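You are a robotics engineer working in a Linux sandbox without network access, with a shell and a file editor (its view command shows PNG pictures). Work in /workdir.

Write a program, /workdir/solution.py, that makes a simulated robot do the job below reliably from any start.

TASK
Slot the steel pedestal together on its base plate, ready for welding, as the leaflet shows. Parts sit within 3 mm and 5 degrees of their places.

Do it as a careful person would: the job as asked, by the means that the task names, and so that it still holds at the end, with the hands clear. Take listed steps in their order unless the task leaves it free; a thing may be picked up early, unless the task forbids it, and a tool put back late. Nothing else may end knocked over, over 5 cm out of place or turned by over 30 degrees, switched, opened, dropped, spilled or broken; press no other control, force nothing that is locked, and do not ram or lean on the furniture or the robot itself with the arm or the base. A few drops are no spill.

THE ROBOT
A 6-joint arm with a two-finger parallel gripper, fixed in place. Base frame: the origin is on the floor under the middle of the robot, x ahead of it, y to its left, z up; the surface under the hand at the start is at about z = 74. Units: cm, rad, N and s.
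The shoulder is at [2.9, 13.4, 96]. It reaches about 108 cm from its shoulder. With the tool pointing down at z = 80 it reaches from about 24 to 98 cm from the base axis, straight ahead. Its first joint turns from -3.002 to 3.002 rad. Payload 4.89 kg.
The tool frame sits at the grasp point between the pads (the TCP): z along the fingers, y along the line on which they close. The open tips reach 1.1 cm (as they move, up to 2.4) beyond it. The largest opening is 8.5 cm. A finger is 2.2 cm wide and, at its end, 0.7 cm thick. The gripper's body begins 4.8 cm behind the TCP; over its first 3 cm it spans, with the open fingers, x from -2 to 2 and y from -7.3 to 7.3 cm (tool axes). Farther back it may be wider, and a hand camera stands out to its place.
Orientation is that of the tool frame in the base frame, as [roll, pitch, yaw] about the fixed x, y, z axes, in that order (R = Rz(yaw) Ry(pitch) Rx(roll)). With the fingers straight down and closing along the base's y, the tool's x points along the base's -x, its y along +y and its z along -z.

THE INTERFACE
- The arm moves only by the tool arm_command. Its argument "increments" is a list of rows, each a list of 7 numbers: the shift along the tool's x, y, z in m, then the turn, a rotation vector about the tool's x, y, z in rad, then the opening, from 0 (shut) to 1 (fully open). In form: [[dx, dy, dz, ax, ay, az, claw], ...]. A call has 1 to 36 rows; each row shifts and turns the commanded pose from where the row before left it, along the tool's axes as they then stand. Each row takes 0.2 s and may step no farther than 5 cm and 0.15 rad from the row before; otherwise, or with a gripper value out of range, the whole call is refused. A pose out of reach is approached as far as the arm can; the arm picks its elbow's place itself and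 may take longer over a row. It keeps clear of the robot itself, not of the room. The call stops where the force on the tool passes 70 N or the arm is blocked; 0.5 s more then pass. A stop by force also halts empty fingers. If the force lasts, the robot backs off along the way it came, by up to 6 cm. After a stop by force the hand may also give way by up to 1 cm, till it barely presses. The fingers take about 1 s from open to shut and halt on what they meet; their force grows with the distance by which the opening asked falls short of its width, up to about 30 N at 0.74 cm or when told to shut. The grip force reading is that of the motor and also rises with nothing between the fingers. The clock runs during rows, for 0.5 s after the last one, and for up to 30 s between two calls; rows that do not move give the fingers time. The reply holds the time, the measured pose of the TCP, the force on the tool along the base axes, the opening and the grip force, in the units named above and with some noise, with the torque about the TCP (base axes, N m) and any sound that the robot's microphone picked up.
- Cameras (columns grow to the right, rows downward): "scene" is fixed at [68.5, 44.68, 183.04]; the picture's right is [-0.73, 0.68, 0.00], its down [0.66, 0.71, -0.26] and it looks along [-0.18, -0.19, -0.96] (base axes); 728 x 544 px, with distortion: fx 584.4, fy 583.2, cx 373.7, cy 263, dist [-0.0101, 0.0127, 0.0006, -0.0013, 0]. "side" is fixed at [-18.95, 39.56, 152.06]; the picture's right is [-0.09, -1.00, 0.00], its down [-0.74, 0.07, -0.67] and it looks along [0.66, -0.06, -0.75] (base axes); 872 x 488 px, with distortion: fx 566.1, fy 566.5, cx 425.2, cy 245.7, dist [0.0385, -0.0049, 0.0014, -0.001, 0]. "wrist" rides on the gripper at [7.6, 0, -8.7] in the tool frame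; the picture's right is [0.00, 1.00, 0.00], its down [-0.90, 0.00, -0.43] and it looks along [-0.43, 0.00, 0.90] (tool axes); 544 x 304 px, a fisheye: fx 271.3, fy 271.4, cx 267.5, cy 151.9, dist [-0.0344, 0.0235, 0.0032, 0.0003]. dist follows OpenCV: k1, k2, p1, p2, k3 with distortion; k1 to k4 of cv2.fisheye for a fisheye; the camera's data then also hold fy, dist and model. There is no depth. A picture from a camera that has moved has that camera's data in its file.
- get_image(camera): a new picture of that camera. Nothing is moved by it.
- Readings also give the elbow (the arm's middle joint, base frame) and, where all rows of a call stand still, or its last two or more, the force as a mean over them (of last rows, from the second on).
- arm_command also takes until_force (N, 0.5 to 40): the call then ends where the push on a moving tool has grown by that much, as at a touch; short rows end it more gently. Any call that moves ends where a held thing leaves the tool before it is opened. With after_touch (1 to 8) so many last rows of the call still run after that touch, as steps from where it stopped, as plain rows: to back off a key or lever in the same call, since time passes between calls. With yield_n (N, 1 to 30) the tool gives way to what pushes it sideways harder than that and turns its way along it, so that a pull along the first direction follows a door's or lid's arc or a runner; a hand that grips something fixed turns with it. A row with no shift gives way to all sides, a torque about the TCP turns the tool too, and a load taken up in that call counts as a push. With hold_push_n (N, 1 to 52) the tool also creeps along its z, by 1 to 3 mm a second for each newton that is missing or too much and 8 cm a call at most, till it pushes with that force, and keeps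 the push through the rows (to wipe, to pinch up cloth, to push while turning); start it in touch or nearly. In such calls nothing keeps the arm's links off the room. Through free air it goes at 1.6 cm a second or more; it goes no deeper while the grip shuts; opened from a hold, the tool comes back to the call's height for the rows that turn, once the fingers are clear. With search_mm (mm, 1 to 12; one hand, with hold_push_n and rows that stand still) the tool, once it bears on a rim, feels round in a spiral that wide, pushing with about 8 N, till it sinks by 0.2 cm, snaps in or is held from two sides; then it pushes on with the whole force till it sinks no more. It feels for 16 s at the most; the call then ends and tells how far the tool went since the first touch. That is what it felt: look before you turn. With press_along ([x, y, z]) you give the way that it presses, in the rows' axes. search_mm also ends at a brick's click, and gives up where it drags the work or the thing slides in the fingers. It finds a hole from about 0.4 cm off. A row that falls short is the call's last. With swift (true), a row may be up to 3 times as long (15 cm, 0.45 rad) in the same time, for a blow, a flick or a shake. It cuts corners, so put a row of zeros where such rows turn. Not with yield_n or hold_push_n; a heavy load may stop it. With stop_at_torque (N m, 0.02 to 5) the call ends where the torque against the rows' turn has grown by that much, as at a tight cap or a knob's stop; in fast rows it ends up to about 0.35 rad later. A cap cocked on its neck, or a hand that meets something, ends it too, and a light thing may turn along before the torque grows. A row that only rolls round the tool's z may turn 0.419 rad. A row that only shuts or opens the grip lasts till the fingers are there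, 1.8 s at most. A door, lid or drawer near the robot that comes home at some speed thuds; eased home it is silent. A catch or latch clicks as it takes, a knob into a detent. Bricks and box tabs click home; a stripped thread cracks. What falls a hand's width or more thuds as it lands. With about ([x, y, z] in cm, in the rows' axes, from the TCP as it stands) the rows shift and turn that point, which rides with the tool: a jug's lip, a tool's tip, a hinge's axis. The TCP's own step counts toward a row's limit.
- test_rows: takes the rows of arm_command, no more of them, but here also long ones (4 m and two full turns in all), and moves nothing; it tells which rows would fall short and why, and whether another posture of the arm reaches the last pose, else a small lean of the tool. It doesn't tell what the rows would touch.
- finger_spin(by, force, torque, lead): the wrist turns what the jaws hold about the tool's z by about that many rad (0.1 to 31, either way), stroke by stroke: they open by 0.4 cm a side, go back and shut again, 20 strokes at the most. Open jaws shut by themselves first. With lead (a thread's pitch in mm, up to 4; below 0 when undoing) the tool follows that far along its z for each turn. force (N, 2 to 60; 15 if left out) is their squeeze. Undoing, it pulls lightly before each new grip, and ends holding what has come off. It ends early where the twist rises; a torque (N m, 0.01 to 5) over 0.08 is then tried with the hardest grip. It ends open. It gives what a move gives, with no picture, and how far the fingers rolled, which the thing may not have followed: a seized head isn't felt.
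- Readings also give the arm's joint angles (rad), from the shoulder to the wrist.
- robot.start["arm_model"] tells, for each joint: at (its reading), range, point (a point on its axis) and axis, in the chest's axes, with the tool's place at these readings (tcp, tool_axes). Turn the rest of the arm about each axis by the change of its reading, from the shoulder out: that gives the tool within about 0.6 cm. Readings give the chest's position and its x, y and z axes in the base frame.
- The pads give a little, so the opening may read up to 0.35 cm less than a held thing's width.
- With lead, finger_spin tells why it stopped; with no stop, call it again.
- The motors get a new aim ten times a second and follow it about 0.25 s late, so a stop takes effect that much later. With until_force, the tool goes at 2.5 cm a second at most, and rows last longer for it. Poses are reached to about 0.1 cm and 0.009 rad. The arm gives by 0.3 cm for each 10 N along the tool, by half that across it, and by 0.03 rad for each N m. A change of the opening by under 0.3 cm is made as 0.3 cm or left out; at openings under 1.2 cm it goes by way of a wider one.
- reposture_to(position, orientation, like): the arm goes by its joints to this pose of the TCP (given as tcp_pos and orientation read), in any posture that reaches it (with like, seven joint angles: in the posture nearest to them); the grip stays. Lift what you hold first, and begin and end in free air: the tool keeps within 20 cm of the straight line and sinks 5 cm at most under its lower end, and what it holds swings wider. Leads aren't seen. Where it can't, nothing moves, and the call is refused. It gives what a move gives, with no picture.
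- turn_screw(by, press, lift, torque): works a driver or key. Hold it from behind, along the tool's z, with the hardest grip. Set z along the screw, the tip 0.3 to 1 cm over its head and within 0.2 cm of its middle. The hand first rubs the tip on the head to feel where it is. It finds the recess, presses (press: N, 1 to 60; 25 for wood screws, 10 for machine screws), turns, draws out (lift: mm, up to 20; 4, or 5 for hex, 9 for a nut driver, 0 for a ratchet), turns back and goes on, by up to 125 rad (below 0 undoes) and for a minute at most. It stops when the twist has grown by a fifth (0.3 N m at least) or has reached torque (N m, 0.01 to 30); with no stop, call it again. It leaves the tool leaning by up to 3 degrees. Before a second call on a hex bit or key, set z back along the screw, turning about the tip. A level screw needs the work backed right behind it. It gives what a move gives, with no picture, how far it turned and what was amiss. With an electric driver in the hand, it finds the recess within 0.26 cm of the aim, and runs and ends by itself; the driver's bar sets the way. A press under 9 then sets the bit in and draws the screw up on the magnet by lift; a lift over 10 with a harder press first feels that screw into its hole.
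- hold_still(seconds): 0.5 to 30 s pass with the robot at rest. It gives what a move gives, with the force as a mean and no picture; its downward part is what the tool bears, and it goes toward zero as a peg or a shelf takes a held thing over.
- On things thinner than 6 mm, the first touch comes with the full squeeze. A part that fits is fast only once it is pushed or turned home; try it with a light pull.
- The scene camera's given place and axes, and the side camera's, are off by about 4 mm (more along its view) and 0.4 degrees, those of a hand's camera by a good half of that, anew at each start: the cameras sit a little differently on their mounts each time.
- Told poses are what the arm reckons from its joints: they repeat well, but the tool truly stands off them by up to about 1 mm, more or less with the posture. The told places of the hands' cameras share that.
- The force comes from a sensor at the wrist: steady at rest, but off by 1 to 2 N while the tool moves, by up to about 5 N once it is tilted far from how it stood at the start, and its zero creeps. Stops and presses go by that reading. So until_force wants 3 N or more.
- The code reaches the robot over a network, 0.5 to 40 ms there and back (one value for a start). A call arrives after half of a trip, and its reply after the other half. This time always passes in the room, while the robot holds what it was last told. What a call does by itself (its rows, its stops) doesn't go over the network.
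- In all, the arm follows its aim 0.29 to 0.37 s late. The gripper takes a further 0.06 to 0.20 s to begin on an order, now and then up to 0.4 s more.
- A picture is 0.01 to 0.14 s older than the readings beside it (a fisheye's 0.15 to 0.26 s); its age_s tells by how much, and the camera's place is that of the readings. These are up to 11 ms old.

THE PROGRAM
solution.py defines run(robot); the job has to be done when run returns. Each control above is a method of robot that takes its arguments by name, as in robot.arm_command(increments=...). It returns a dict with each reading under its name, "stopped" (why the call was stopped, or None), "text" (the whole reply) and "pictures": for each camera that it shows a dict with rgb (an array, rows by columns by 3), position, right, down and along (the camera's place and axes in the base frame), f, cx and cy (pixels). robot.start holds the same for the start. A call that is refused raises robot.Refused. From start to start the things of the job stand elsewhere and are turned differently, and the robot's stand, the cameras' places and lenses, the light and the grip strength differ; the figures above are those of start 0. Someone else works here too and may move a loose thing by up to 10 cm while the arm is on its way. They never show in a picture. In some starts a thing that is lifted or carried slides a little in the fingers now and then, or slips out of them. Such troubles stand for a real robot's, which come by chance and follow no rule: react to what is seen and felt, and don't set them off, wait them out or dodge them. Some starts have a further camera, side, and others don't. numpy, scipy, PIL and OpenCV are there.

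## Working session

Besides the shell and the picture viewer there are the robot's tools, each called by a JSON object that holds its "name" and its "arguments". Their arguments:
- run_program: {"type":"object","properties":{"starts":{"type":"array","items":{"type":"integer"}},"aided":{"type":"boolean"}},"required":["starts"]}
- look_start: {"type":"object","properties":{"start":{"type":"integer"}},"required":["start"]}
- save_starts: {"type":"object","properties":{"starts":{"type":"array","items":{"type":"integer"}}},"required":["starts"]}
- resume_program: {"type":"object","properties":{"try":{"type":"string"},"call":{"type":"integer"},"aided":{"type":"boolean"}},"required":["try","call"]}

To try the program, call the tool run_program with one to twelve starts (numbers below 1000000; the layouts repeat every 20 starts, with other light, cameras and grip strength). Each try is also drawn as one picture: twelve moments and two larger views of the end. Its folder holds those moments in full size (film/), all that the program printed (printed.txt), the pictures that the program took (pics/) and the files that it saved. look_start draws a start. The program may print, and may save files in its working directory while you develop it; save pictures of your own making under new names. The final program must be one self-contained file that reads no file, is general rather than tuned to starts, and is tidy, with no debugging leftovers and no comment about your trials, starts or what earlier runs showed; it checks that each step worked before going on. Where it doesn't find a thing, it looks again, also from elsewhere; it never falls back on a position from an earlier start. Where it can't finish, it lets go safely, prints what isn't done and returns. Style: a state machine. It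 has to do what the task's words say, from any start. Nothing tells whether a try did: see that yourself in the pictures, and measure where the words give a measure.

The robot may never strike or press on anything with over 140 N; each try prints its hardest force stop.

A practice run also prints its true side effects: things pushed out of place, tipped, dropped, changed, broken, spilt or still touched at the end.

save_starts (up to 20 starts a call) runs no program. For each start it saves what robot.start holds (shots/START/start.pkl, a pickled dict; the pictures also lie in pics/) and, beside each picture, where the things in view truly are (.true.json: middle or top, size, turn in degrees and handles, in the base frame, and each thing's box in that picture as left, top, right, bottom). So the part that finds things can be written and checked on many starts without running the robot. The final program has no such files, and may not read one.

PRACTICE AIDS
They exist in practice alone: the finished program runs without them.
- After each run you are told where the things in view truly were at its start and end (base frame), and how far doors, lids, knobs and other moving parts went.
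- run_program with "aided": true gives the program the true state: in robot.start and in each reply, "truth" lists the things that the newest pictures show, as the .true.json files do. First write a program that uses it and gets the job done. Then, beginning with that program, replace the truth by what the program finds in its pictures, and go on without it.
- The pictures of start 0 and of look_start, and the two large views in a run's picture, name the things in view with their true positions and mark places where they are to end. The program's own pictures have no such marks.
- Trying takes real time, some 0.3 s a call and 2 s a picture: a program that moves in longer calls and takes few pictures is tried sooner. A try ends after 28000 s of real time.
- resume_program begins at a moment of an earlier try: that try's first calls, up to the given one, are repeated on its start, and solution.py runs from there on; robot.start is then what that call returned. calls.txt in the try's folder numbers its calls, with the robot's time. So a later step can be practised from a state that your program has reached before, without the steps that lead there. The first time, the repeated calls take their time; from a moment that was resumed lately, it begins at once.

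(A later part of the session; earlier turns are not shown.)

{"name": "run_program", "arguments": {"starts": [3,5,6,8,10,13], "aided": true}}

```text
start 3: the program ran to its end; ended at 1335 s after 778 calls; force stops 0; side effects: none; picture: runs/018_start3/film.png
truly, at the start (base frame, cm): long web middle [31.1, 67.9, 77.7], turned -45.0 degrees; long web middle [27.6, 64.4, 77.7], turned -45.0 degrees; cross rib middle [68.2, 30.8, 76.9], turned -45.0 degrees; cross rib middle [64.7, 27.2, 76.9], turned -45.0 degrees; cross rib middle [61.2, 23.7, 76.9], turned -45.0 degrees; end plate middle [19.1, 62.9, 77.4], turned -45.0 degrees; end plate middle [26.2, 55.9, 77.4], turned -45.0 degrees; slotted top plate middle [59.0, 14.5, 76.6], turned -45.0 degrees; wide bush middle [46.4, 26.5, 75.2], turned 55.0 degrees; wide bush middle [91.8, 19.4, 75.2], turned 125.0 degrees; lifting lug middle [15.2, 57.6, 76.8], turned -45.0 degrees; lifting lug middle [20.8, 52.0, 76.8], turned -45.0 degrees; corner boss middle [83.8, 30.2, 75.2], turned 40.0 degrees; corner boss middle [87.3, 27.5, 75.2], turned 75.0 degrees; corner boss middle [78.2, 42.6, 75.2], turned 54.0 degrees; corner boss middle [69.3, 3.0, 75.2], turned 110.0 degrees
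truly, at the end (base frame, cm): long web middle [44.5, 41.7, 77.3], turned -45.0 degrees; long web middle [47.3, 44.6, 77.3], turned -45.0 degrees; cross rib middle [42.1, 47.0, 77.5], turned 45.0 degrees; cross rib middle [46.0, 43.1, 77.5], turned 45.0 degrees; cross rib middle [49.8, 39.2, 77.5], turned 45.0 degrees; end plate middle [51.5, 37.6, 77.0], turned -135.0 degrees; end plate middle [40.5, 48.6, 77.0], turned -135.0 degrees; slotted top plate middle [46.0, 43.1, 80.2], turned -45.0 degrees; wide bush middle [44.0, 45.0, 80.8], turned 76.0 degrees; wide bush middle [47.9, 41.2, 80.8], turned 154.0 degrees; lifting lug middle [50.9, 38.2, 81.9], turned -135.0 degrees; lifting lug middle [41.0, 48.1, 81.9], turned -135.0 degrees; corner boss middle [35.0, 46.8, 75.3], turned 53.0 degrees; corner boss middle [42.3, 54.1, 75.3], turned 142.0 degrees; corner boss middle [57.0, 39.5, 75.3], turned 74.0 degrees; corner boss middle [49.6, 32.2, 75.3], turned -170.0 degrees
END real 1608 s; calls 778 pics 180 left []

start 5: the program ran to its end; ended at 2249 s after 1394 calls; force stops 0; side effects: none; picture: runs/018_start5/film.png
truly, at the start (base frame, cm): long web middle [38.2, 60.8, 77.7], turned -45.0 degrees; long web middle [34.6, 57.3, 77.7], turned -45.0 degrees; cross rib middle [75.3, 23.7, 76.9], turned -45.0 degrees; cross rib middle [71.8, 20.2, 76.9], turned -45.0 degrees; cross rib middle [68.2, 16.6, 76.9], turned -45.0 degrees; end plate middle [26.2, 55.9, 77.4], turned -45.0 degrees; end plate middle [33.2, 48.8, 77.4], turned -45.0 degrees; slotted top plate middle [66.1, 7.4, 76.6], turned -45.0 degrees; wide bush middle [80.5, 27.2, 75.2], turned -40.0 degrees; wide bush middle [54.1, 8.4, 75.2], turned -90.0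 degrees; lifting lug middle [22.3, 50.6, 76.8], turned -45.0 degrees; lifting lug middle [27.9, 44.9, 76.8], turned -45.0 degrees; corner boss middle [92.9, 15.3, 75.2], turned -144.0 degrees; corner boss middle [62.8, 1.9, 75.2], turned 26.0 degrees; corner boss middle [88.7, 20.9, 75.2], turned -19.0 degrees; corner boss middle [78.9, -0.7, 75.2], turned -141.0 degrees
truly, at the end (base frame, cm): long web middle [54.4, 37.5, 77.3], turned -45.0 degrees; long web middle [51.6, 34.7, 77.3], turned -45.0 degrees; cross rib middle [49.1, 40.0, 77.5], turned 45.0 degrees; cross rib middle [53.0, 36.1, 77.5], turned 44.0 degrees; cross rib middle [56.9, 32.2, 77.5], turned 45.0 degrees; end plate middle [47.5, 41.6, 77.0], turned 45.0 degrees; end plate middle [60.3, 24.4, 74.9], turned 84.0 degrees; slotted top plate middle [53.0, 36.1, 80.2], turned -45.0 degrees; wide bush middle [51.1, 38.0, 80.8], turned -30.0 degrees; wide bush middle [54.9, 34.1, 80.8], turned -57.0 degrees; lifting lug middle [58.0, 31.1, 81.9], turned -135.0 degrees; lifting lug middle [48.0, 41.0, 81.9], turned -135.0 degrees; corner boss middle [42.1, 39.6, 75.3], turned -133.0 degrees; corner boss middle [56.5, 25.1, 75.7], turned 84.0 degrees; corner boss middle [64.0, 32.5, 75.3], turned -7.0 degrees; corner boss middle [49.4, 47.1, 75.3], turned 12.0 degrees
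END real 2557 s; calls 1394 pics 184 left []

start 6: the program ran to its end; ended at 1112 s after 640 calls; force stops 0; side effects: none; picture: runs/018_start6/film.png
truly, at the start (base frame, cm): long web middle [31.1, 60.8, 77.7], turned -45.0 degrees; long web middle [27.6, 57.3, 77.7], turned -45.0 degrees; cross rib middle [68.2, 23.7, 76.9], turned -45.0 degrees; cross rib middle [64.7, 20.2, 76.9], turned -45.0 degrees; cross rib middle [61.2, 16.6, 76.9], turned -45.0 degrees; end plate middle [19.1, 55.9, 77.4], turned -45.0 degrees; end plate middle [26.2, 48.8, 77.4], turned -45.0 degrees; slotted top plate middle [59.0, 7.4, 76.6], turned -45.0 degrees; wide bush middle [80.5, 2.2, 75.2], turned 57.0 degrees; wide bush middle [70.5, 30.3, 75.2], turned -144.0 degrees; lifting lug middle [15.2, 50.6, 76.8], turned -45.0 degrees; lifting lug middle [20.9, 44.9, 76.8], turned -45.0 degrees; corner boss middle [77.3, 30.3, 75.2], turned -113.0 degrees; corner boss middle [81.6, 20.4, 75.2], turned 40.0 degrees; corner boss middle [55.4, 25.0, 75.2], turned -33.0 degrees; corner boss middle [82.0, -3.2, 75.2], turned 33.0 degrees
truly, at the end (base frame, cm): long web middle [44.5, 34.7, 77.3], turned -45.0 degrees; long web middle [47.3, 37.5, 77.3], turned -45.0 degrees; cross rib middle [42.1, 40.0, 77.5], turned 45.0 degrees; cross rib middle [46.0, 36.1, 77.5], turned 45.0 degrees; cross rib middle [49.8, 32.2, 77.5], turned 45.0 degrees; end plate middle [51.4, 30.6, 77.0], turned -135.0 degrees; end plate middle [40.5, 41.6, 77.0], turned -135.0 degrees; slotted top plate middle [46.0, 36.1, 80.2], turned -45.0 degrees; wide bush middle [47.9, 34.1, 80.8], turned 86.0 degrees; wide bush middle [44.0, 38.0, 80.8], turned -131.0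 degrees; lifting lug middle [50.9, 31.1, 81.9], turned -135.0 degrees; lifting lug middle [41.0, 41.0, 81.9], turned -135.0 degrees; corner boss middle [54.4, 47.5, 75.2], turned -174.0 degrees; corner boss middle [57.0, 32.4, 75.3], turned 48.0 degrees; corner boss middle [49.5, 25.1, 75.3], turned -70.0 degrees; corner boss middle [35.0, 39.6, 75.3], turned 63.0 degrees
END real 1205 s; calls 640 pics 152 left ['corner boss']

start 8: the program ran to its end; ended at 1167 s after 612 calls; force stops 0; side effects: none; picture: runs/018_start8/film.png
truly, at the start (base frame, cm): long web middle [27.6, 71.4, 77.7], turned -45.0 degrees; long web middle [24.0, 67.9, 77.7], turned -45.0 degrees; cross rib middle [64.7, 34.3, 76.9], turned -45.0 degrees; cross rib middle [61.2, 30.8, 76.9], turned -45.0 degrees; cross rib middle [57.6, 27.2, 76.9], turned -45.0 degrees; end plate middle [15.6, 66.5, 77.4], turned -45.0 degrees; end plate middle [22.6, 59.4, 77.4], turned -45.0 degrees; slotted top plate middle [55.5, 18.0, 76.6], turned -45.0 degrees; wide bush middle [84.9, 16.8, 75.2], turned 91.0 degrees; wide bush middle [68.7, 37.0, 75.2], turned -24.0 degrees; lifting lug middle [11.7, 61.2, 76.8], turned -45.0 degrees; lifting lug middle [17.3, 55.5, 76.8], turned -45.0 degrees; corner boss middle [63.6, 47.0, 75.2], turned 98.0 degrees; corner boss middle [42.6, 21.9, 75.2], turned 92.0 degrees; corner boss middle [67.0, 8.2, 75.2], turned -118.0 degrees; corner boss middle [77.8, 31.0, 75.2], turned -131.0 degrees
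truly, at the end (base frame, cm): long web middle [43.8, 48.1, 77.3], turned -45.0 degrees; long web middle [41.0, 45.3, 77.3], turned -45.0 degrees; cross rib middle [64.7, 34.3, 76.9], turned -45.0 degrees; cross rib middle [43.1, 46.0, 80.0], turned 48.0 degrees; cross rib middle [46.3, 42.8, 77.5], turned 45.0 degrees; end plate middle [15.6, 66.5, 77.4], turned -45.0 degrees; end plate middle [22.6, 59.4, 77.4], turned -45.0 degrees; slotted top plate middle [55.5, 18.0, 76.6], turned -45.0 degrees; wide bush middle [84.9, 16.8, 75.2], turned 91.0 degrees; wide bush middle [68.7, 37.0, 75.2], turned -24.0 degrees; lifting lug middle [11.7, 61.2, 76.8], turned -45.0 degrees; lifting lug middle [17.3, 55.5, 76.8], turned -45.0 degrees; corner boss middle [63.6, 47.0, 75.2], turned 98.0 degrees; corner boss middle [42.6, 21.9, 75.2], turned 92.0 degrees; corner boss middle [67.0, 8.2, 75.2], turned -118.0 degrees; corner boss middle [77.8, 31.0, 75.2], turned -131.0 degrees
NOTE search aborted
END real 1234 s; calls 612 pics 147 left ['cross rib', 'cross rib', 'end plate', 'end plate', 'top plate', 'wide bush', 'wide bush

start 10: the program ran to its end; ended at 1808 s after 993 calls; force stops 0; side effects: none; picture: runs/018_start10/film.png
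truly, at the start (base frame, cm): long web middle [20.5, 71.4, 77.7], turned -45.0 degrees; long web middle [17.0, 67.9, 77.7], turned -45.0 degrees; cross rib middle [57.6, 34.3, 76.9], turned -45.0 degrees; cross rib middle [54.1, 30.8, 76.9], turned -45.0 degrees; cross rib middle [50.6, 27.2, 76.9], turned -45.0 degrees; end plate middle [8.5, 66.5, 77.4], turned -45.0 degrees; end plate middle [15.5, 59.4, 77.4], turned -45.0 degrees; slotted top plate middle [48.4, 18.0, 76.6], turned -45.0 degrees; wide bush middle [57.4, 39.9, 75.2], turned 112.0 degrees; wide bush middle [63.4, 34.3, 75.2], turned -30.0 degrees; lifting lug middle [4.6, 61.2, 76.8], turned -45.0 degrees; lifting lug middle [10.2, 55.5, 76.8], turned -45.0 degrees; corner boss middle [73.8, 42.0, 75.2], turned 26.0 degrees; corner boss middle [70.4, 28.8, 75.2], turned 170.0 degrees; corner boss middle [60.4, 7.9, 75.2], turned -5.0 degrees; corner boss middle [45.1, 11.4, 75.2], turned 92.0 degrees
truly, at the end (base frame, cm): long web middle [33.9, 45.3, 77.3], turned 135.0 degrees; long web middle [36.7, 48.1, 77.3], turned -45.0 degrees; cross rib middle [31.4, 50.6, 77.5], turned 45.0 degrees; cross rib middle [35.3, 46.7, 77.5], turned -135.0 degrees; cross rib middle [39.2, 42.8, 77.5], turned -135.0 degrees; end plate middle [40.8, 41.2, 77.0], turned -135.0 degrees; end plate middle [29.9, 52.2, 77.0], turned -135.0 degrees; slotted top plate middle [35.3, 46.7, 80.2], turned -45.0 degrees; wide bush middle [37.3, 44.8, 80.8], turned 122.0 degrees; wide bush middle [33.4, 48.7, 80.8], turned -21.0 degrees; lifting lug middle [40.3, 41.7, 81.9], turned 45.0 degrees; lifting lug middle [30.4, 51.7, 81.9], turned -135.0 degrees; corner boss middle [46.4, 43.1, 75.3], turned -10.0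 degrees; corner boss middle [31.8, 57.6, 75.3], turned -142.0 degrees; corner boss middle [39.0, 35.7, 75.3], turned 72.0 degrees; corner boss middle [24.4, 50.3, 75.3], turned 79.0 degrees
END real 2155 s; calls 993 pics 188 left []

start 13: the program ran to its end; ended at 1132 s after 651 calls; force stops 0; side effects: none; picture: runs/018_start13/film.png
truly, at the start (base frame, cm): long web middle [31.1, 60.8, 77.7], turned -45.0 degrees; long web middle [27.6, 57.3, 77.7], turned -45.0 degrees; cross rib middle [68.2, 23.7, 76.9], turned -45.0 degrees; cross rib middle [64.7, 20.2, 76.9], turned -45.0 degrees; cross rib middle [61.2, 16.6, 76.9], turned -45.0 degrees; end plate middle [19.1, 55.9, 77.4], turned -45.0 degrees; end plate middle [26.2, 48.8, 77.4], turned -45.0 degrees; slotted top plate middle [59.0, 7.4, 76.6], turned -45.0 degrees; wide bush middle [76.5, 3.4, 75.2], turned -115.0 degrees; wide bush middle [63.6, -5.8, 75.2], turned 50.0 degrees; lifting lug middle [15.2, 50.6, 76.8], turned -45.0 degrees; lifting lug middle [20.9, 44.9, 76.8], turned -45.0 degrees; corner boss middle [58.6, 37.8, 75.2], turned 174.0 degrees; corner boss middle [82.7, 33.3, 75.2], turned -7.0 degrees; corner boss middle [70.9, 29.8, 75.2], turned 46.0 degrees; corner boss middle [89.1, 17.1, 75.2], turned -11.0 degrees
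truly, at the end (base frame, cm): long web middle [44.6, 34.6, 77.3], turned -45.0 degrees; long web middle [47.4, 37.5, 77.3], turned -45.0 degrees; cross rib middle [42.1, 39.9, 77.5], turned 45.0 degrees; cross rib middle [46.0, 36.1, 77.5], turned 45.0 degrees; cross rib middle [49.9, 32.2, 77.5], turned 45.0 degrees; end plate middle [51.5, 30.6, 77.0], turned -135.0 degrees; end plate middle [40.5, 41.6, 77.0], turned -135.0 degrees; slotted top plate middle [46.0, 36.0, 80.2], turned -45.0 degrees; wide bush middle [44.0, 38.0, 80.8], turned -75.0 degrees; wide bush middle [48.0, 34.1, 80.8], turned 93.0 degrees; lifting lug middle [15.2, 50.6, 76.8], turned -45.0 degrees; lifting lug middle [31.0, 21.3, 75.5], turned 85.0 degrees; corner boss middle [58.6, 37.8, 75.2], turned 174.0 degrees; corner boss middle [82.7, 33.3, 75.2], turned -7.0 degrees; corner boss middle [70.9, 29.8, 75.2], turned 46.0 degrees; corner boss middle [89.1, 17.1, 75.2], turned -11.0 degrees
NOTE search aborted
END real 1281 s; calls 651 pics 173 left ['lifting lug', 'lifting lug', 'corner boss', 'corner boss', 'corner boss', 'corner boss'
```

```bash
cd /workdir; python3 sm.py 018 | cut -c1-150 | head -230
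```

```text
##### 018_start10 w1 w1 r1 r26(sl2.05)[-0.1,0.1]FAIL r1 r1 p1 p1 p1 b1 b1 l1 l1 b1 b1 b4[0.06,-0.11] b1 | scans 16 exam 29 base [] maxF 15.4 left []
  93 NOTE injected drop of long web at row 9/15
  126   found long web [-11.99, -2.3, 1.2] [1.3, 0.0, 90.0] err [0.09, -0.03, 0.2] tilt 90
  127      test_rows: row 4, 5, 6, 7, 8, 9, 10, 11, 12, 13, 14, 15, 16 (row 4: the arm would mee
  133   plan  lean 0 w 5 to [32.5, -9.4, 3.1] roll 90.0
  149   found long web [32.47, -9.45, 3.1] [-180.0, 0.0, 90.0] err [0.1, -0.01, -0.0] tilt 90
  150   plan scoop lean 90 w 0.4 to [0.0, -2.0, 3.3] roll 0.0
  189 NOTE injected drop of cross rib at row 15/18
  222   found cross rib [12.77, 1.96, 1.04] [-116.5, -4.8, 80.6] err [0.07, -0.03, 0.06] tilt 81
  223   plan  lean 11 w 5 to [32.5, -9.2, 3.1] roll 90.0
  239   found cross rib [32.53, -9.14, 3.1] [-179.5, -0.0, 90.0] err [0.05, -0.03, -0.0] tilt 90
  240   plan scoop lean 90 w 0.4 to [5.5, -0.0, 3.5] roll 0.0
  278 NOTE injected drop of cross rib at row 1/19
  286   found cross rib [24.47, 4.32, 1.6] [179.8, -0.0, 90.0] err [0.12, 0.01, -0.0] tilt 90
  287   plan shove lean 0 w 0 to [32.47, 4.29, 1.6] roll 90.0
  301   found cross rib [30.65, 3.49, 1.6] [-156.8, -0.0, 90.0] err [0.09, 0.06, -0.0] tilt 90
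  302   plan shove lean 0 w 0 to [27.89, 2.31, 1.6] roll 90.0
  316   found cross rib [28.82, 2.23, 1.6] [-168.1, -0.0, 90.0] err [0.14, -0.01, -0.0] tilt 90
  317   plan  lean 0 w 5 to [32.5, -9.2, 3.1] roll 90.0
  333   found cross rib [32.52, -9.12, 3.1] [179.8, -0.0, 90.0] err [0.13, 0.02, -0.0] tilt 90
  334   plan scoop lean 90 w 0.4 to [0.0, -0.0, 3.5] roll 0.0
  352 NOTE injected drop of cross rib at row 2/22
  412 == put_aside cross rib call 513 t=991.4 w=0.4
  423   found cross rib [20.75, -0.67, 3.9] [-0.2, 0.0, 0.0] err [0.16, 0.05, -0.0] tilt 0
  424   plan  lean 0 w 0.4 to [0.0, -0.0, 3.5] roll 0.0
  559 NOTE injected drop of wide bush at row 13/20
  580   found wide bush [8.1, 13.15, 1.22] [158.1, -0.0, 90.0] err [0.14, 0.02, 0.08] tilt 90
  581   plan  lean 0 w 2.5 to [24.5, 4.5, 2.62] roll 90.0
  597   found wide bush [24.49, 4.57, 2.62] [89.9, -0.0, 90.0] err [0.1, -0.09, -0.02] tilt 90
  598   plan  lean 45 w 2.5 to [24.5, -0.5, 2.65] roll 0.0
  614   found wide bush [24.46, -0.5, 2.65] [-3.1, -0.0, 0.0] err [0.06, 0.09, -0.05] tilt 0
  615   plan  lean 0 w 2.5 to [-2.75, 0.0, 6.85] roll 0.0
  660 NOTE injected drop of lifting lug at row 12/24
  668   found lifting lug [5.72, -9.29, 0.2] [20.6, 0.0, 90.0] err [0.06, 0.04, -0.0] tilt 90
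  669   plan  lean 0 w 3.0 to [-18.1, -10.0, 1.6] roll 90.0
  685   found lifting lug [-18.16, -9.97, 1.6] [89.9, -0.0, 90.0] err [0.1, 0.07, -0.0] tilt 90
  686   plan scoop lean 90 w 0.4 to [7.0, -0.0, 7.9] roll 0.0
  724 NOTE injected drop of corner boss at row 4/13
  732   found corner boss [20.45, 16.87, 0.97] [-74.8, -0.0, 90.0] err [0.17, -0.1, 0.03] tilt 90
  733   plan  lean 45 w 2.0 to [24.5, 4.5, 2.65] roll 0.0
  749   found corner boss [24.56, 4.49, 2.65] [-0.0, 0.0, 0.0] err [0.09, 0.05, -0.05] tilt 0
  750   plan  lean 0 w 2.0 to [10.3, 5.2, 1.35] roll 0.0
##### 018_start13 w1 w24(sl2.83)[0.06,-0.38]FAIL w1 r1 r1 r1 p1 p1 p1 b1 b1 | scans 21 exam 35 base [] maxF 12.6 left ['lifting lug', 'lifting lug', '
  99 NOTE injected drop of long web at row 3/15
  133 == put_aside long web call 200 t=321.4 w=0.39
  144   found long web [-3.81, -10.58, 0.2] [179.7, -0.0, 90.0] err [-0.05, 0.07, -0.01] tilt 90
  145   plan shove lean 0 w 0 to [-8.81, -10.55, 0.2] roll 90.0
  159   found long web [-8.57, -10.56, 0.2] [179.8, 0.0, 90.0] err [-0.11, 0.05, -0.01] tilt 90
  160   plan  lean 0 w 5 to [32.5, -9.4, 3.1] roll 90.0
  176   found long web [32.44, -9.28, 3.1] [180.0, -0.0, 90.0] err [-0.1, 0.06, -0.01] tilt 90
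  177   plan scoop lean 90 w 0.4 to [0.0, -2.0, 3.3] roll 0.0
  233 NOTE injected drop of cross rib at row 11/19
  241   found cross rib [10.87, 0.83, 3.5] [49.8, -0.0, -0.0] err [-0.1, 0.05, -0.01] tilt 0
  242   plan  lean 0 w 0.4 to [0.0, -0.0, 3.5] roll 0.0
  387 NOTE injected drop of lifting lug at row 10/18
  561 NOTE search aborted
##### 018_start3 w1 w1 r1 r1 r1 p1 p13[0.01,-0.06] p4[0.16,-0.02] b1 b2 l1 l2 b1 b1 b1 b1 | scans 18 exam 28 base ['([0.02, -0.01], 0.0)'] maxF 8.6 le
  191 NOTE injected drop of end plate at row 18/23
  199   found end plate [7.87, -7.23, 2.95] [89.1, -0.0, -0.0] err [-0.21, -1.07, 0.02] tilt 3
  200   plan  lean 0 w 0.4 to [7.77, -0.0, 3.05] roll 0.0
  239 NOTE injected drop of top plate at row 17/19
  269   found top plate [0.03, -1.22, 6.7] [-0.7, -0.2, -9.6] err [-0.22, 0.05, -0.03] tilt 9
  270   plan shove lean 0 w 0 to [8.03, -1.31, 6.7] roll -9.6
  284   found top plate [5.77, -0.87, 6.51] [-179.7, -7.0, -0.8] err [-0.17, -0.0, -0.04] tilt 7
  285   plan  lean 7 w 5.6 to [0.0, 0.0, 6.25] roll 0.0
  292 NOTE injected drop of top plate at row 2/5
  305   found top plate [2.47, -0.34, 6.79] [1.8, -0.0, 0.0] err [-0.18, 0.09, -0.02] tilt 0
  306   plan  lean 0 w 5.6 to [0.0, 0.0, 6.25] roll 0.0
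  379 NOTE injected drop of lifting lug at row 9/18
  387   found lifting lug [-15.51, -5.86, 1.9] [137.2, 0.0, 0.0] err [-0.16, 0.09, -0.03] tilt 0
  388   plan  lean 0 w 0.4 to [-6.98, -0.01, 7.9] roll 0.0
  395 NOTE injected drop of lifting lug at row 8/12
  470   found lifting lug [-9.23, -1.56, 2.9] [102.4, 0.0, -0.0] err [-0.15, -0.03, -0.03] tilt 0
  471   plan shove lean 14 w 0 to [-8.58, -4.49, 2.9] roll -0.0
  485   found lifting lug [-8.44, -5.05, 2.9] [102.0, -0.0, -0.0] err [-0.23, 0.06, -0.03] tilt 0
  486   plan  lean 0 w 0.4 to [-6.98, -0.01, 7.9] roll 0.0
  512 NOTE injected drop of lifting lug at row 10/24
  520   found lifting lug [-3.04, -11.15, 0.2] [130.9, -0.0, 90.0] err [-0.19, 0.01, -0.03] tilt 90
  521   plan  lean 0 w 3.8 to [-18.1, -10.0, 1.6] roll 90.0
  537   found lifting lug [-18.1, -9.96, 1.6] [90.3, -0.0, 90.0] err [-0.19, 0.01, -0.03] tilt 90
  538   plan scoop lean 90 w 0.4 to [7.02, -0.0, 7.9] roll 0.0
  555 NOTE injected drop of lifting lug at row 5/19
  563   found lifting lug [-5.2, -11.23, 0.2] [105.6, -0.0, 90.0] err [-0.15, 0.09, -0.03] tilt 90
  564   plan  lean 0 w 3.8 to [-18.1, -10.0, 1.6] roll 90.0
  580   found lifting lug [-18.11, -9.99, 1.6] [90.2, -0.0, 90.0] err [-0.17, 0.04, -0.03] tilt 90
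  581   plan scoop lean 90 w 0.4 to [7.02, -0.0, 7.9] roll 0.0
##### 018_start5 w24(sl2.78)[0.09,-0.44]FAIL w1 w7[-0.02,0.01] r1 r1 r1 p13(sl2.22)[0.12,-0.04] p1 p3[0.18,0.04] b1 b1 l4[-0.04,0.11] l1 b1 b1 b24(sl0
  69 NOTE injected drop of long web at row 4/14
  103 == put_aside long web call 164 t=265.9 w=0.41
  114   found long web [-4.66, -17.39, 0.2] [0.2, -0.0, 90.0] err [-0.11, 0.07, -0.03] tilt 90
  115   plan  lean 0 w 5 to [26.5, -12.6, 3.1] roll 90.0
  131   found long web [26.44, -12.5, 3.1] [0.2, -0.0, 90.0] err [-0.09, 0.08, -0.03] tilt 90
  132   plan scoop lean 90 w 0.4 to [0.0, -2.0, 3.3] roll 0.0
  255 NOTE injected drop of end plate at row 15/18
  263   found end plate [-7.59, -0.19, 3.95] [-89.9, -0.0, -0.0] err [-0.34, 0.06, -0.08] tilt 6
  264   plan  lean 0 w 0.4 to [-7.77, 0.0, 3.05] roll 0.0
  271 NOTE injected drop of end plate at row 4/6
  279   found end plate [-7.78, 0.49, 3.6] [91.1, 13.4, 0.7] err [0.0, 0.08, 0.07] tilt 14
  280   plan  lean 13 w 0.4 to [0.0, -14.0, 2.95] roll 0.0
  296   found end plate [0.09, -11.23, 0.2] [-179.9, -0.0, 90.0] err [-0.04, 0.13, -0.03] tilt 90
  297   plan  lean 0 w 5.8 to [24.4, -9.65, 3.1] roll 90.0
  304 trouble: stopped in row 4: the held thing left the tool; the commanded pose is now the mea
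  310   found end plate [0.08, -11.21, 0.2] [-179.8, 0.0, 90.0] err [-0.11, 0.04, -0.03] tilt 90
  311   plan  lean 0 w 5.8 to [24.4, -9.65, 3.1] roll 90.0
  319 trouble: stopped in row 4: the held thing left the tool; the commanded pose is now the mea
  330   found end plate [1.01, -11.46, 0.2] [-176.3, 0.0, 90.0] err [-0.11, 0.07, -0.03] tilt 90
  331   plan  lean 0 w 5.8 to [24.4, -9.65, 3.1] roll 90.0
  347   found end plate [24.4, -9.72, 3.1] [179.9, -0.0, 90.0] err [-0.1, 0.06, -0.03] tilt 90
  348   plan scoop lean 90 w 0.4 to [7.77, -0.0, 3.05] roll 0.0
  365 NOTE injected drop of end plate at row 2/17
  406 NOTE injected drop of end plate at row 6/18
  414   found end plate [-21.62, -0.65, 1.6] [120.8, -0.0, 90.0] err [-0.02, 0.11, -0.03] tilt 90
  415   plan  lean 0 w 5.9 to [24.4, -12.35, 3.1] roll 90.0
  431   found end plate [24.42, -12.5, 3.1] [-0.2, 0.0, 90.0] err [-0.05, 0.09, -0.03] tilt 90
  432   plan scoop lean 90 w 0.4 to [-7.77, -0.0, 3.05] roll 0.0
  451 NOTE injected drop of end plate at row 7/22
  459   found end plate [7.1, -10.84, 0.56] [144.8, -2.8, 82.0] err [-0.05, 0.07, 0.11] tilt 82
  460   plan  lean 8 w 5.8 to [24.4, -9.65, 3.1] roll 90.0
  476   found end plate [24.36, -9.62, 3.1] [-179.7, -0.0, 90.0] err [-0.12, 0.03, -0.03] tilt 90
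  477   plan scoop lean 90 w 0.4 to [-7.77, -0.0, 3.05] roll 0.0
  496 NOTE injected drop of end plate at row 14/22
  504   found end plate [-5.07, -11.96, 0.2] [89.6, 0.0, 90.0] err [-0.04, 0.09, -0.03] tilt 90
  505   plan  lean 0 w 5.9 to [24.4, -12.35, 3.1] roll 90.0
  521   found end plate [24.46, -12.32, 3.1] [0.2, -0.0, 90.0] err [-0.09, 0.05, -0.03] tilt 90
  522   plan scoop lean 90 w 0.4 to [-7.77, -0.0, 3.05] roll 0.0
  559 trouble: stopped in row 4: the held thing left the tool; the commanded pose is now the mea
  565   found top plate [29.48, -11.05, 2.63] [0.2, 0.0, 0.0] err [-0.02, 0.04, -0.06] tilt 0
  566   plan  lean 0 w 5.6 to [0.0, 0.0, 6.25] roll 0.0
  766 == put_aside corner boss call 1045 t=1707.6 w=2.0
  777   found corner boss [-0.09, -14.03, 1.25] [3.8, 0.0, -0.0] err [-0.01, 0.09, -0.08] tilt 0
  778   plan  lean 0 w 2.0 to [-10.31, 5.21, 1.35] roll 0.0
  957 == put_aside corner boss call 1327 t=2143.7 w=1.96
  960 trouble: stopped in row 8: the held thing left the tool; the commanded pose is now the mea
  966   found corner boss [23.34, 1.62, 2.37] [-151.8, -0.0, 90.0] err [-0.08, 0.11, -0.0] tilt 90
  967   plan  lean 45 w 2.0 to [24.5, 4.5, 2.65] roll 0.0
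  983   found corner boss [24.5, 4.44, 2.65] [0.0, 0.0, 0.0] err [-0.1, 0.12, -0.08] tilt 0
  984   plan  lean 0 w 2.0 to [10.29, -5.19, 1.35] roll 0.0
##### 018_start6 w1 w1 r1 r1 r1 p1 p1 p1 b1 b1 l1 l1 b1 b3[0.01,-0.08] b1 | scans 11 exam 23 base [] maxF 7.0 left ['corner boss']
  185 NOTE injected drop of end plate at row 8/24
  193   found end plate [-10.79, -5.65, 1.2] [145.2, -0.0, 90.0] err [0.06, -0.09, -0.02] tilt 90
  194   plan  lean 0 w 5.8 to [24.4, -9.65, 3.1] roll 90.0
  210   found end plate [24.44, -9.53, 3.1] [-179.7, -0.0, 90.0] err [0.12, -0.07, -0.02] tilt 90
  211   plan scoop lean 90 w 0.4 to [7.77, -0.0, 3.05] roll 0.0
  228 NOTE injected drop of end plate at row 3/17
  236   found end plate [14.73, -4.39, 1.78] [-127.7, 15.0, 80.7] err [-0.0, -0.06, -0.0] tilt 81
  237   plan  lean 18 w 5 to [24.4, -9.65, 3.1] roll 90.0
  253   found end plate [24.41, -9.66, 3.1] [-179.9, -0.0, 90.0] err [0.02, -0.08, -0.02] tilt 90
  254   plan scoop lean 90 w 0.4 to [7.77, -0.0, 3.05] roll 0.0
  290 NOTE injected drop of top plate at row 13/19
  314   found top plate [-0.11, -11.5, 0.25] [0.1, -0.0, 0.0] err [0.06, -0.1, -0.07] tilt 0
  315   plan shove lean 0 w 0 to [4.89, -11.5, 0.25] roll 0.0
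  329   found top plate [4.75, -11.52, 0.25] [0.0, 0.0, 0.0] err [0.09, -0.01, -0.07] tilt 0
  330   plan  lean 0 w 5.6 to [0.0, 0.0, 6.25] roll 0.0
  475 NOTE injected drop of corner boss at row 16/23
  531   found corner boss [-2.15, 13.97, 1.25] [-4.6, -0.0, -180.0] err [0.11, 0.02, -0.07] tilt 180
  532   NO PLAN
  533   plan  lean 0 w 2.0 to [10.3, -5.2, 1.35] roll 0.0
  541   found corner boss [14.34, -0.64, 1.25] [0.0, 0.0, -0.0] err [0.04, -0.06, -0.07] tilt 0
  542   plan  lean 0 w 2.0 to [10.3, -5.2, 1.35] roll 0.0
  549 NOTE injected drop of corner boss at row 6/9
  557   found corner boss [10.8, -4.81, 2.25] [-0.4, 0.0, 0.0] err [0.04, 0.01, -0.07] tilt 0
  558   plan  lean 0 w 2.0 to [10.3, -5.2, 1.35] roll 0.0
##### 018_start8 w24(sl2.9)[-0.25,0.37]FAIL w22[0.17,-0.0] w1 r1 | scans 32 exam 29 base [] maxF 9.3 left ['cross rib', 'cross rib', 'end plate', 'end
  73 NOTE injected drop of long web at row 4/14
  107 == put_aside long web call 167 t=275.6 w=0.4
  126   found long web [-6.88, -11.53, 0.2] [179.5, -0.0, 90.0] err [0.05, -0.08, -0.05] tilt 90
  127   plan  lean 0 w 5 to [32.5, -9.4, 3.1] roll 90.0
  143   found long web [32.52, -9.27, 3.1] [-179.8, 0.0, 90.0] err [-0.04, -0.11, -0.05] tilt 90
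  144   plan scoop lean 90 w 0.4 to [0.0, -2.0, 3.3] roll 0.0
  200 NOTE injected drop of long web at row 4/13
  221   found long web [-19.67, 3.83, 1.6] [7.5, 0.0, 90.0] err [0.11, -0.15, -0.05] tilt 90
  222   plan  lean 0 w 5 to [26.5, -12.6, 3.1] roll 90.0
  238   found long web [26.46, -12.66, 3.1] [-0.3, -0.0, 90.0] err [0.01, -0.04, -0.05] tilt 90
  239   plan scoop lean 90 w 0.4 to [0.0, 2.0, 3.3] roll 0.0
  293 NOTE injected drop of cross rib at row 10/19
  301   found cross rib [11.24, 0.88, 3.5] [48.2, 0.0, -0.0] err [0.04, -0.06, -0.05] tilt 0
  302   plan  lean 0 w 0.4 to [0.0, -0.0, 3.5] roll 0.0
  309 NOTE injected drop of cross rib at row 4/12
  317   found cross rib [10.83, 0.54, 3.55] [-127.9, -0.2, 14.0] err [-0.41, 0.28, -0.1] tilt 0
  318   plan  lean 14 w 0.4 to [-0.0, 0.0, 3.5] roll 0.0
  325 NOTE injected drop of cross rib at row 8/11
  477 NOTE search aborted
```

```bash
cd /workdir && ls && wc -l src/*.py && cat build.sh && cat src/p1_base.py
```

```text
build.sh
cam.py
cw.py
ed.py
edge.py
exp7.py
fit1.py
fit2.py
fit3.py
fit4.py
fit5.py
he7.npy
ins.py
lg.py
mkres.py
mont.py
off.py
pics
pl.py
q1.py
q2.py
q3.py
q8.py
r1.py
r2.py
r3.py
r4.py
r5.py
r6.py
r7.py
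runs
shots
sm.py
solution.py
src
src_v1
src_v1b
src_v2a
start0
sum.py
t1.py
t2.py
t3.py
t4.py
t5.py
t6.py
t7.py
truth.py
v
x_cfg.py
x_drop.py
x_frame.py
x_scoop.py
xbase.py
   96 src/dev.py
  281 src/p1_base.py
   85 src/p2_find.py
  231 src/p3_parts.py
  162 src/p4_arm.py
  294 src/p5_plan.py
  453 src/p6_job.py
 1602 total
#!/bin/bash
# build.sh dev [extra files] | final
cd /workdir; cat src/p[1-9]_*.py > solution.py
if [ "$1" != final ]; then cat src/dev.py >> solution.py; shift; for f in "$@"; do cat $f >> solution.py; done; fi
python3 -c "import ast;ast.parse(open('solution.py').read())" && wc -l solution.py
"""Slots the steel pedestal together on its base plate, in the leaflet's order.

Lengths are in cm. Poses are 4 x 4 matrices in the work frame: its origin lies on the bench under
the middle of the base plate, x runs along the plate, y away from the robot and z up. A part's own
frame sits in the middle of its top face, with x along its length.
"""
import copy
from collections import Counter
from dataclasses import dataclass, replace
from itertools import product

import cv2
import numpy as np
from numpy.linalg import inv, norm
from scipy.ndimage import map_coordinates, maximum_filter
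from scipy.spatial.transform import Rotation

QUARTER = np.pi / 2


# ---------------------------------------------------------------- poses

def pose_of(x=0.0, y=0.0, z=0.0, yaw=0.0, pitch=0.0, roll=0.0):
    pose = np.eye(4)
    pose[:3, :3] = Rotation.from_euler("xyz", [roll, pitch, yaw]).as_matrix()
    pose[:3, 3] = x, y, z
    return pose


def hand_at(x, y, z, heading, lean=0.0):
    """Fingers down, the camera's side toward heading, the tips leaning that way by lean."""
    return pose_of(x, y, z, heading, np.pi - lean)


def shifted(pose, x=0.0, y=0.0, z=0.0):
    moved = np.array(pose)
    moved[..., :3, 3] += x, y, z
    return moved


def at_height(pose, z):
    return shifted(pose, z=z - pose[2, 3])


def carried(pose, points):
    return np.asarray(points, float) @ pose[:3, :3].T + pose[:3, 3]


def turn_between(a, b):
    return Rotation.from_matrix(a[:3, :3].T @ b[:3, :3]).as_rotvec()


def poses_between(a, b, step, turn=0.14):
    """Evenly spaced poses from just after a up to b."""
    shift, spin = b[:3, 3] - a[:3, 3], turn_between(a, b)
    count = int(np.ceil(max(1, norm(shift) / step, norm(spin) / turn)))
    poses = []
    for share in np.arange(1, count + 1) / count:
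        pose = shifted(a, *shift * share)
        pose[:3, :3] = a[:3, :3] @ Rotation.from_rotvec(spin * share).as_matrix()
        poses.append(pose)
    return poses


def grid(xs, ys, z):
    x, y = np.meshgrid(xs, ys)
    return np.stack([x, y, np.full(x.shape, z)], -1)


# ---------------------------------------------------------------- pictures

def bright_metal(rgb):
    """High on the steel and brass parts, low on the bench and the racks."""
    return np.maximum(1.25 * rgb[..., 0] - 0.25 * rgb[..., 2], 0)


def dull_steel(rgb):
    """High on the base plate, low on the green bench and in dark openings."""
    return rgb[..., 0] - 0.4 * rgb[..., 1]


def bench(rgb):
    """1 on the green bench, 0 on anything else."""
    excess = (rgb[..., 1] - np.maximum(rgb[..., 0], rgb[..., 2])) / (rgb[..., 1] + 20)
    return np.clip((excess - 0.04) / 0.08, 0, 1)


def not_bench(rgb):
    return 100 * (1 - bench(rgb))


def paper(rgb):
    """1 on what is light and has little colour, 0 on anything else."""
    level = rgb.min(-1) / np.percentile(rgb.mean(-1), 90)
    return np.clip((level - 0.4) / 0.2, 0, 1) * (1 - bench(rgb))


class Picture:
    """A picture with its camera's lens and pose."""

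    def __init__(self, data):
        self.rgb = np.asarray(data["rgb"], np.float32)
        self.focal = np.array([data["f"], data.get("fy", data["f"])])
        self.centre = np.array([data["cx"], data["cy"]])
        self.lens = np.array(data.get("dist", np.zeros(5)), float)
        self.fisheye = data.get("model") == "fisheye"
        self.pose = pose_of(*data["position"])
        axes = np.array([data["right"], data["down"], data["along"]]).T
        self.pose[:3, :3] = Rotation.from_matrix(axes).as_matrix()

    @property
    def eye(self):
        return self.pose[:3, 3]

    def posed(self, pose):
        other = copy.copy(self)
        other.pose = pose
        return other

    def project(self, points):
        q = (np.asarray(points, float) - self.eye) @ self.pose[:3, :3]
        k = self.lens
        if self.fisheye:
            side = norm(q[..., :2], axis=-1) + 1e-9
            angle = np.minimum(np.arctan2(side, q[..., 2]), 1.5)
            bent = angle * np.polyval([*k[::-1], 1], angle ** 2)
            flat = q[..., :2] * (bent / side)[..., None]
        else:
            x, y = (np.clip(q[..., i] / np.maximum(q[..., 2], 1e-3), -1.3, 1.3) for i in (0, 1))
            r = x * x + y * y
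            gain = 1 + r * (k[0] + r * (k[1] + r * k[4]))
            flat = np.stack([x * gain + 2 * k[2] * x * y + k[3] * (r + 2 * x * x),
                             y * gain + 2 * k[3] * x * y + k[2] * (r + 2 * y * y)], -1)
        return flat * self.focal + self.centre

    def sample(self, image, points, outside=np.nan):
        """The image's values at a two-dimensional array of points."""
        pixels = self.project(points).astype(np.float32)
        return cv2.remap(image.astype(np.float32), pixels, None, cv2.INTER_LINEAR, borderValue=outside)

    def covered(self, boxes):
        """An image that is 1 where these boxes (pose, half sizes) show."""
        image = np.zeros(self.rgb.shape[:2], np.uint8)
        lattice = np.array(list(product(np.linspace(-1, 1, 5), repeat=3)))
        for pose, half in boxes:
            pixels = self.project(carried(pose, lattice * (half + 0.1)))
            cv2.fillConvexPoly(image, cv2.convexHull(np.rint(pixels).astype(np.int32)), 1)
        return image


# ---------------------------------------------------------------- outlines
# An outline is an array of rows: a point on an edge, the normal of the face that ends there and
# the normal of the face beyond.

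def side_normals(corners):
    sides = np.roll(corners, -1, 0) - corners
    return sides[:, ::-1] * [1, -1] / norm(sides, axis=1, keepdims=True)


def polygon(corners, spacing=0.45):
    """A level face whose corners run anticlockwise, or a hole in one if they run clockwise."""
    corners, rows = np.array(corners, float), []
    for a, b, normal in zip(corners, np.roll(corners, -1, 0), side_normals(corners)):
        count = int(np.ceil(norm(b - a) / spacing))
        rows += [(*(a + (b - a) * (i + 0.5) / count), 0, 0, 0, 1, *normal, 0) for i in range(count)]
    return np.array(rows)


def rectangle(x, y, length, width):
    return [(x + a * length / 2, y + b * width / 2) for a, b in ((-1, -1), (1, -1), (1, 1), (-1, 1))]


def slot(x, y, length, width):
    return polygon(rectangle(x, y, length, width)[::-1], 0.35)


def circle(x, y, radius, hole=False):
    angles = np.linspace(0, 2 * np.pi, 4 * int(2 + 4 * radius), endpoint=False)
    c, s, o, side = np.cos(angles), np.sin(angles), 0 * angles, -1 if hole else 1
    return np.c_[x + radius * c, y + radius * s, o, o, o, o + 1, side * c, side * s, o]


def placed(pose, outline):
    turn = pose[:3, :3].T
    return np.c_[carried(pose, outline[:, :3]), outline[:, 3:6] @ turn, outline[:, 6:] @ turn]


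def underside(outline, depth):
    return outline * [1, 1, 1, 1, 1, -1, 1, 1, 1] - np.eye(9)[2] * depth


def both_ways(*outlines):
    edges = np.vstack(outlines)
    return np.vstack([edges, edges[:, [0, 1, 2, 6, 7, 8, 3, 4, 5]]])


def slab(corners, thickness, holes=()):
    """All the edges of a level plate."""
    face, normals = np.vstack([polygon(corners), *holes]), side_normals(np.array(corners, float))
    uprights = [(*corner, -thickness / 2, *before, 0, *after, 0)
                for corner, before, after in zip(corners, np.roll(normals, 1, 0), normals)]
    return both_ways(face, underside(face, thickness), uprights)


def edge_frames(picture, outline):
    """Where the outline's points fall in the picture, and the unit normals off the face there."""
    points = outline[:, :3]
    pixels = picture.project(points)
    along = picture.project(points + 0.01 * np.cross(outline[:, 3:6], outline[:, 6:])) - pixels
    outward = picture.project(points + 0.01 * outline[:, 6:]) - pixels
    normals = along[:, ::-1] * [-1, 1] / (norm(along, axis=1, keepdims=True) + 1e-12)
    return pixels, normals * np.sign((normals * outward).sum(1, keepdims=True))


def find_edges(picture, outline, image, reach):
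    """Looks up to reach pixels across each point of the outline for a step down off the face."""
    pixels, normals = edge_frames(picture, outline)
    offsets = np.arange(-reach - 1, reach + 1.01, 0.25)
    spots = pixels[:, None] + normals[:, None] * offsets[None, :, None]
    smooth = cv2.GaussianBlur(image, (0, 0), max(0.5, reach / 5))
    profile = map_coordinates(smooth, [spots[..., 1], spots[..., 0]], order=3, mode="nearest")
    steps, offsets = profile[:, :-4] - profile[:, 4:], offsets[2:-2]
    peaks = steps * (steps == maximum_filter(steps, (1, 3))) * np.exp(-0.5 * (offsets / reach) ** 2)
    rows, best = np.arange(len(steps)), peaks[:, 1:-1].argmax(1) + 1
    before, peak, after = (steps[rows, best + i] for i in (-1, 0, 1))
    offset = offsets[best] + 0.125 * np.clip((before - after) / (before - 2 * peak + after - 1e-9), -2, 2)
    inside = ((pixels > 3) & (pixels < np.array(image.shape[::-1]) - 4)).all(1)
    found = inside & (peaks[rows, best] > 0) & (peak > 4 / max(1, reach / 4))
    return pixels + normals * offset[:, None], normals, found, inside


def fit_edges(views, guess, spread, channel, reaches):
    """Fits numbers to pictures: views(numbers) pairs each picture with the outline it should show.

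    Gives the numbers and the share of the outline's points in view that lie on an edge.
    """
    guess, spread = np.array(guess, float), np.maximum(spread, 1e-5)
    numbers, images = guess.copy(), [channel(picture.rgb) for picture, _ in views(guess)]

    def misses(trial):
        return np.concatenate([((picture.project(outline[:, :3]) - spots) * normals).sum(1)[found]
                               for (picture, outline), (spots, normals, found, _) in zip(views(trial), edges)])

    for reach in reaches:
        edges = [find_edges(*view, image, reach) for view, image in zip(views(numbers), images)]
        for _ in range(4):
            miss = misses(numbers)
            slopes = np.stack([(misses(numbers + step) - miss) / 1e-5 for step in np.eye(len(guess)) * 1e-5], 1)
            weighted = slopes.T / (1 + (miss / max(0.3, reach / 4)) ** 2)
            numbers -= np.linalg.solve(weighted @ slopes + np.diag(spread ** -2),
                                       weighted @ miss + (numbers - guess) / spread ** 2)
    return numbers, (abs(misses(numbers)) < 1).sum() / max(1, sum(inside.sum() for *_, inside in edges))


def match_outline(picture, channel, outline, place, radius, turn, boxes=()):
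    """Slides and turns an outline over what a picture shows round a place, leaving out the boxes.

    Gives the best fits as pairs of a score (1 at most) and the pose that takes the outline there.
    """
    cell, height = 0.15, outline[:, 2].mean()
    sight = np.array([*place[:2], height]) - picture.eye
    shear = np.outer(height - outline[:, 2], sight[:2] / sight[2])
    extent = norm(outline[:, :2], axis=1).max()
    half = int((extent + abs(shear).max()) / cell) + 2
    span = np.arange(-int(radius / cell) - half, int(radius / cell) + half + 1) * cell
    ground = grid(place[0] + span, place[1] + span, height)
    flat = cv2.GaussianBlur(picture.sample(np.log(channel(picture.rgb) + 30), ground), (0, 0), 0.9)
    slopes = np.nan_to_num(np.gradient(flat)[::-1]) * (1 - picture.sample(picture.covered(boxes), ground, 1))
    slopes /= norm(slopes, axis=0) + 0.04
    yaws = np.linspace(0, turn, int(turn * extent / 0.3) + 1, endpoint=False)
    scores = []
    for yaw in yaws:
        turned = placed(pose_of(yaw=yaw), outline)
        columns, rows = np.rint((turned[:, :2] + shear) / cell).astype(int).T + half
        kernels = np.zeros((2 * half + 1, 2 * half + 1, 2), np.float32)
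        np.add.at(kernels, (rows, columns), -turned[:, 6:8] / norm(turned[:, 6:8], axis=1).sum())
        scores.append(sum(cv2.matchTemplate(slopes[i], kernels[..., i], cv2.TM_CCORR) for i in (0, 1)))
    best, which = np.max(scores, 0), np.argmax(scores, 0)
    peaks = np.argwhere((best > 0.15) & (best == maximum_filter(best, 9)))
    fits = [(best[i, j], pose_of(*ground[i + half, j + half, :2], yaw=yaws[which[i, j]])) for i, j in peaks]
    return sorted(fits, key=lambda fit: -fit[0])[:8]
```

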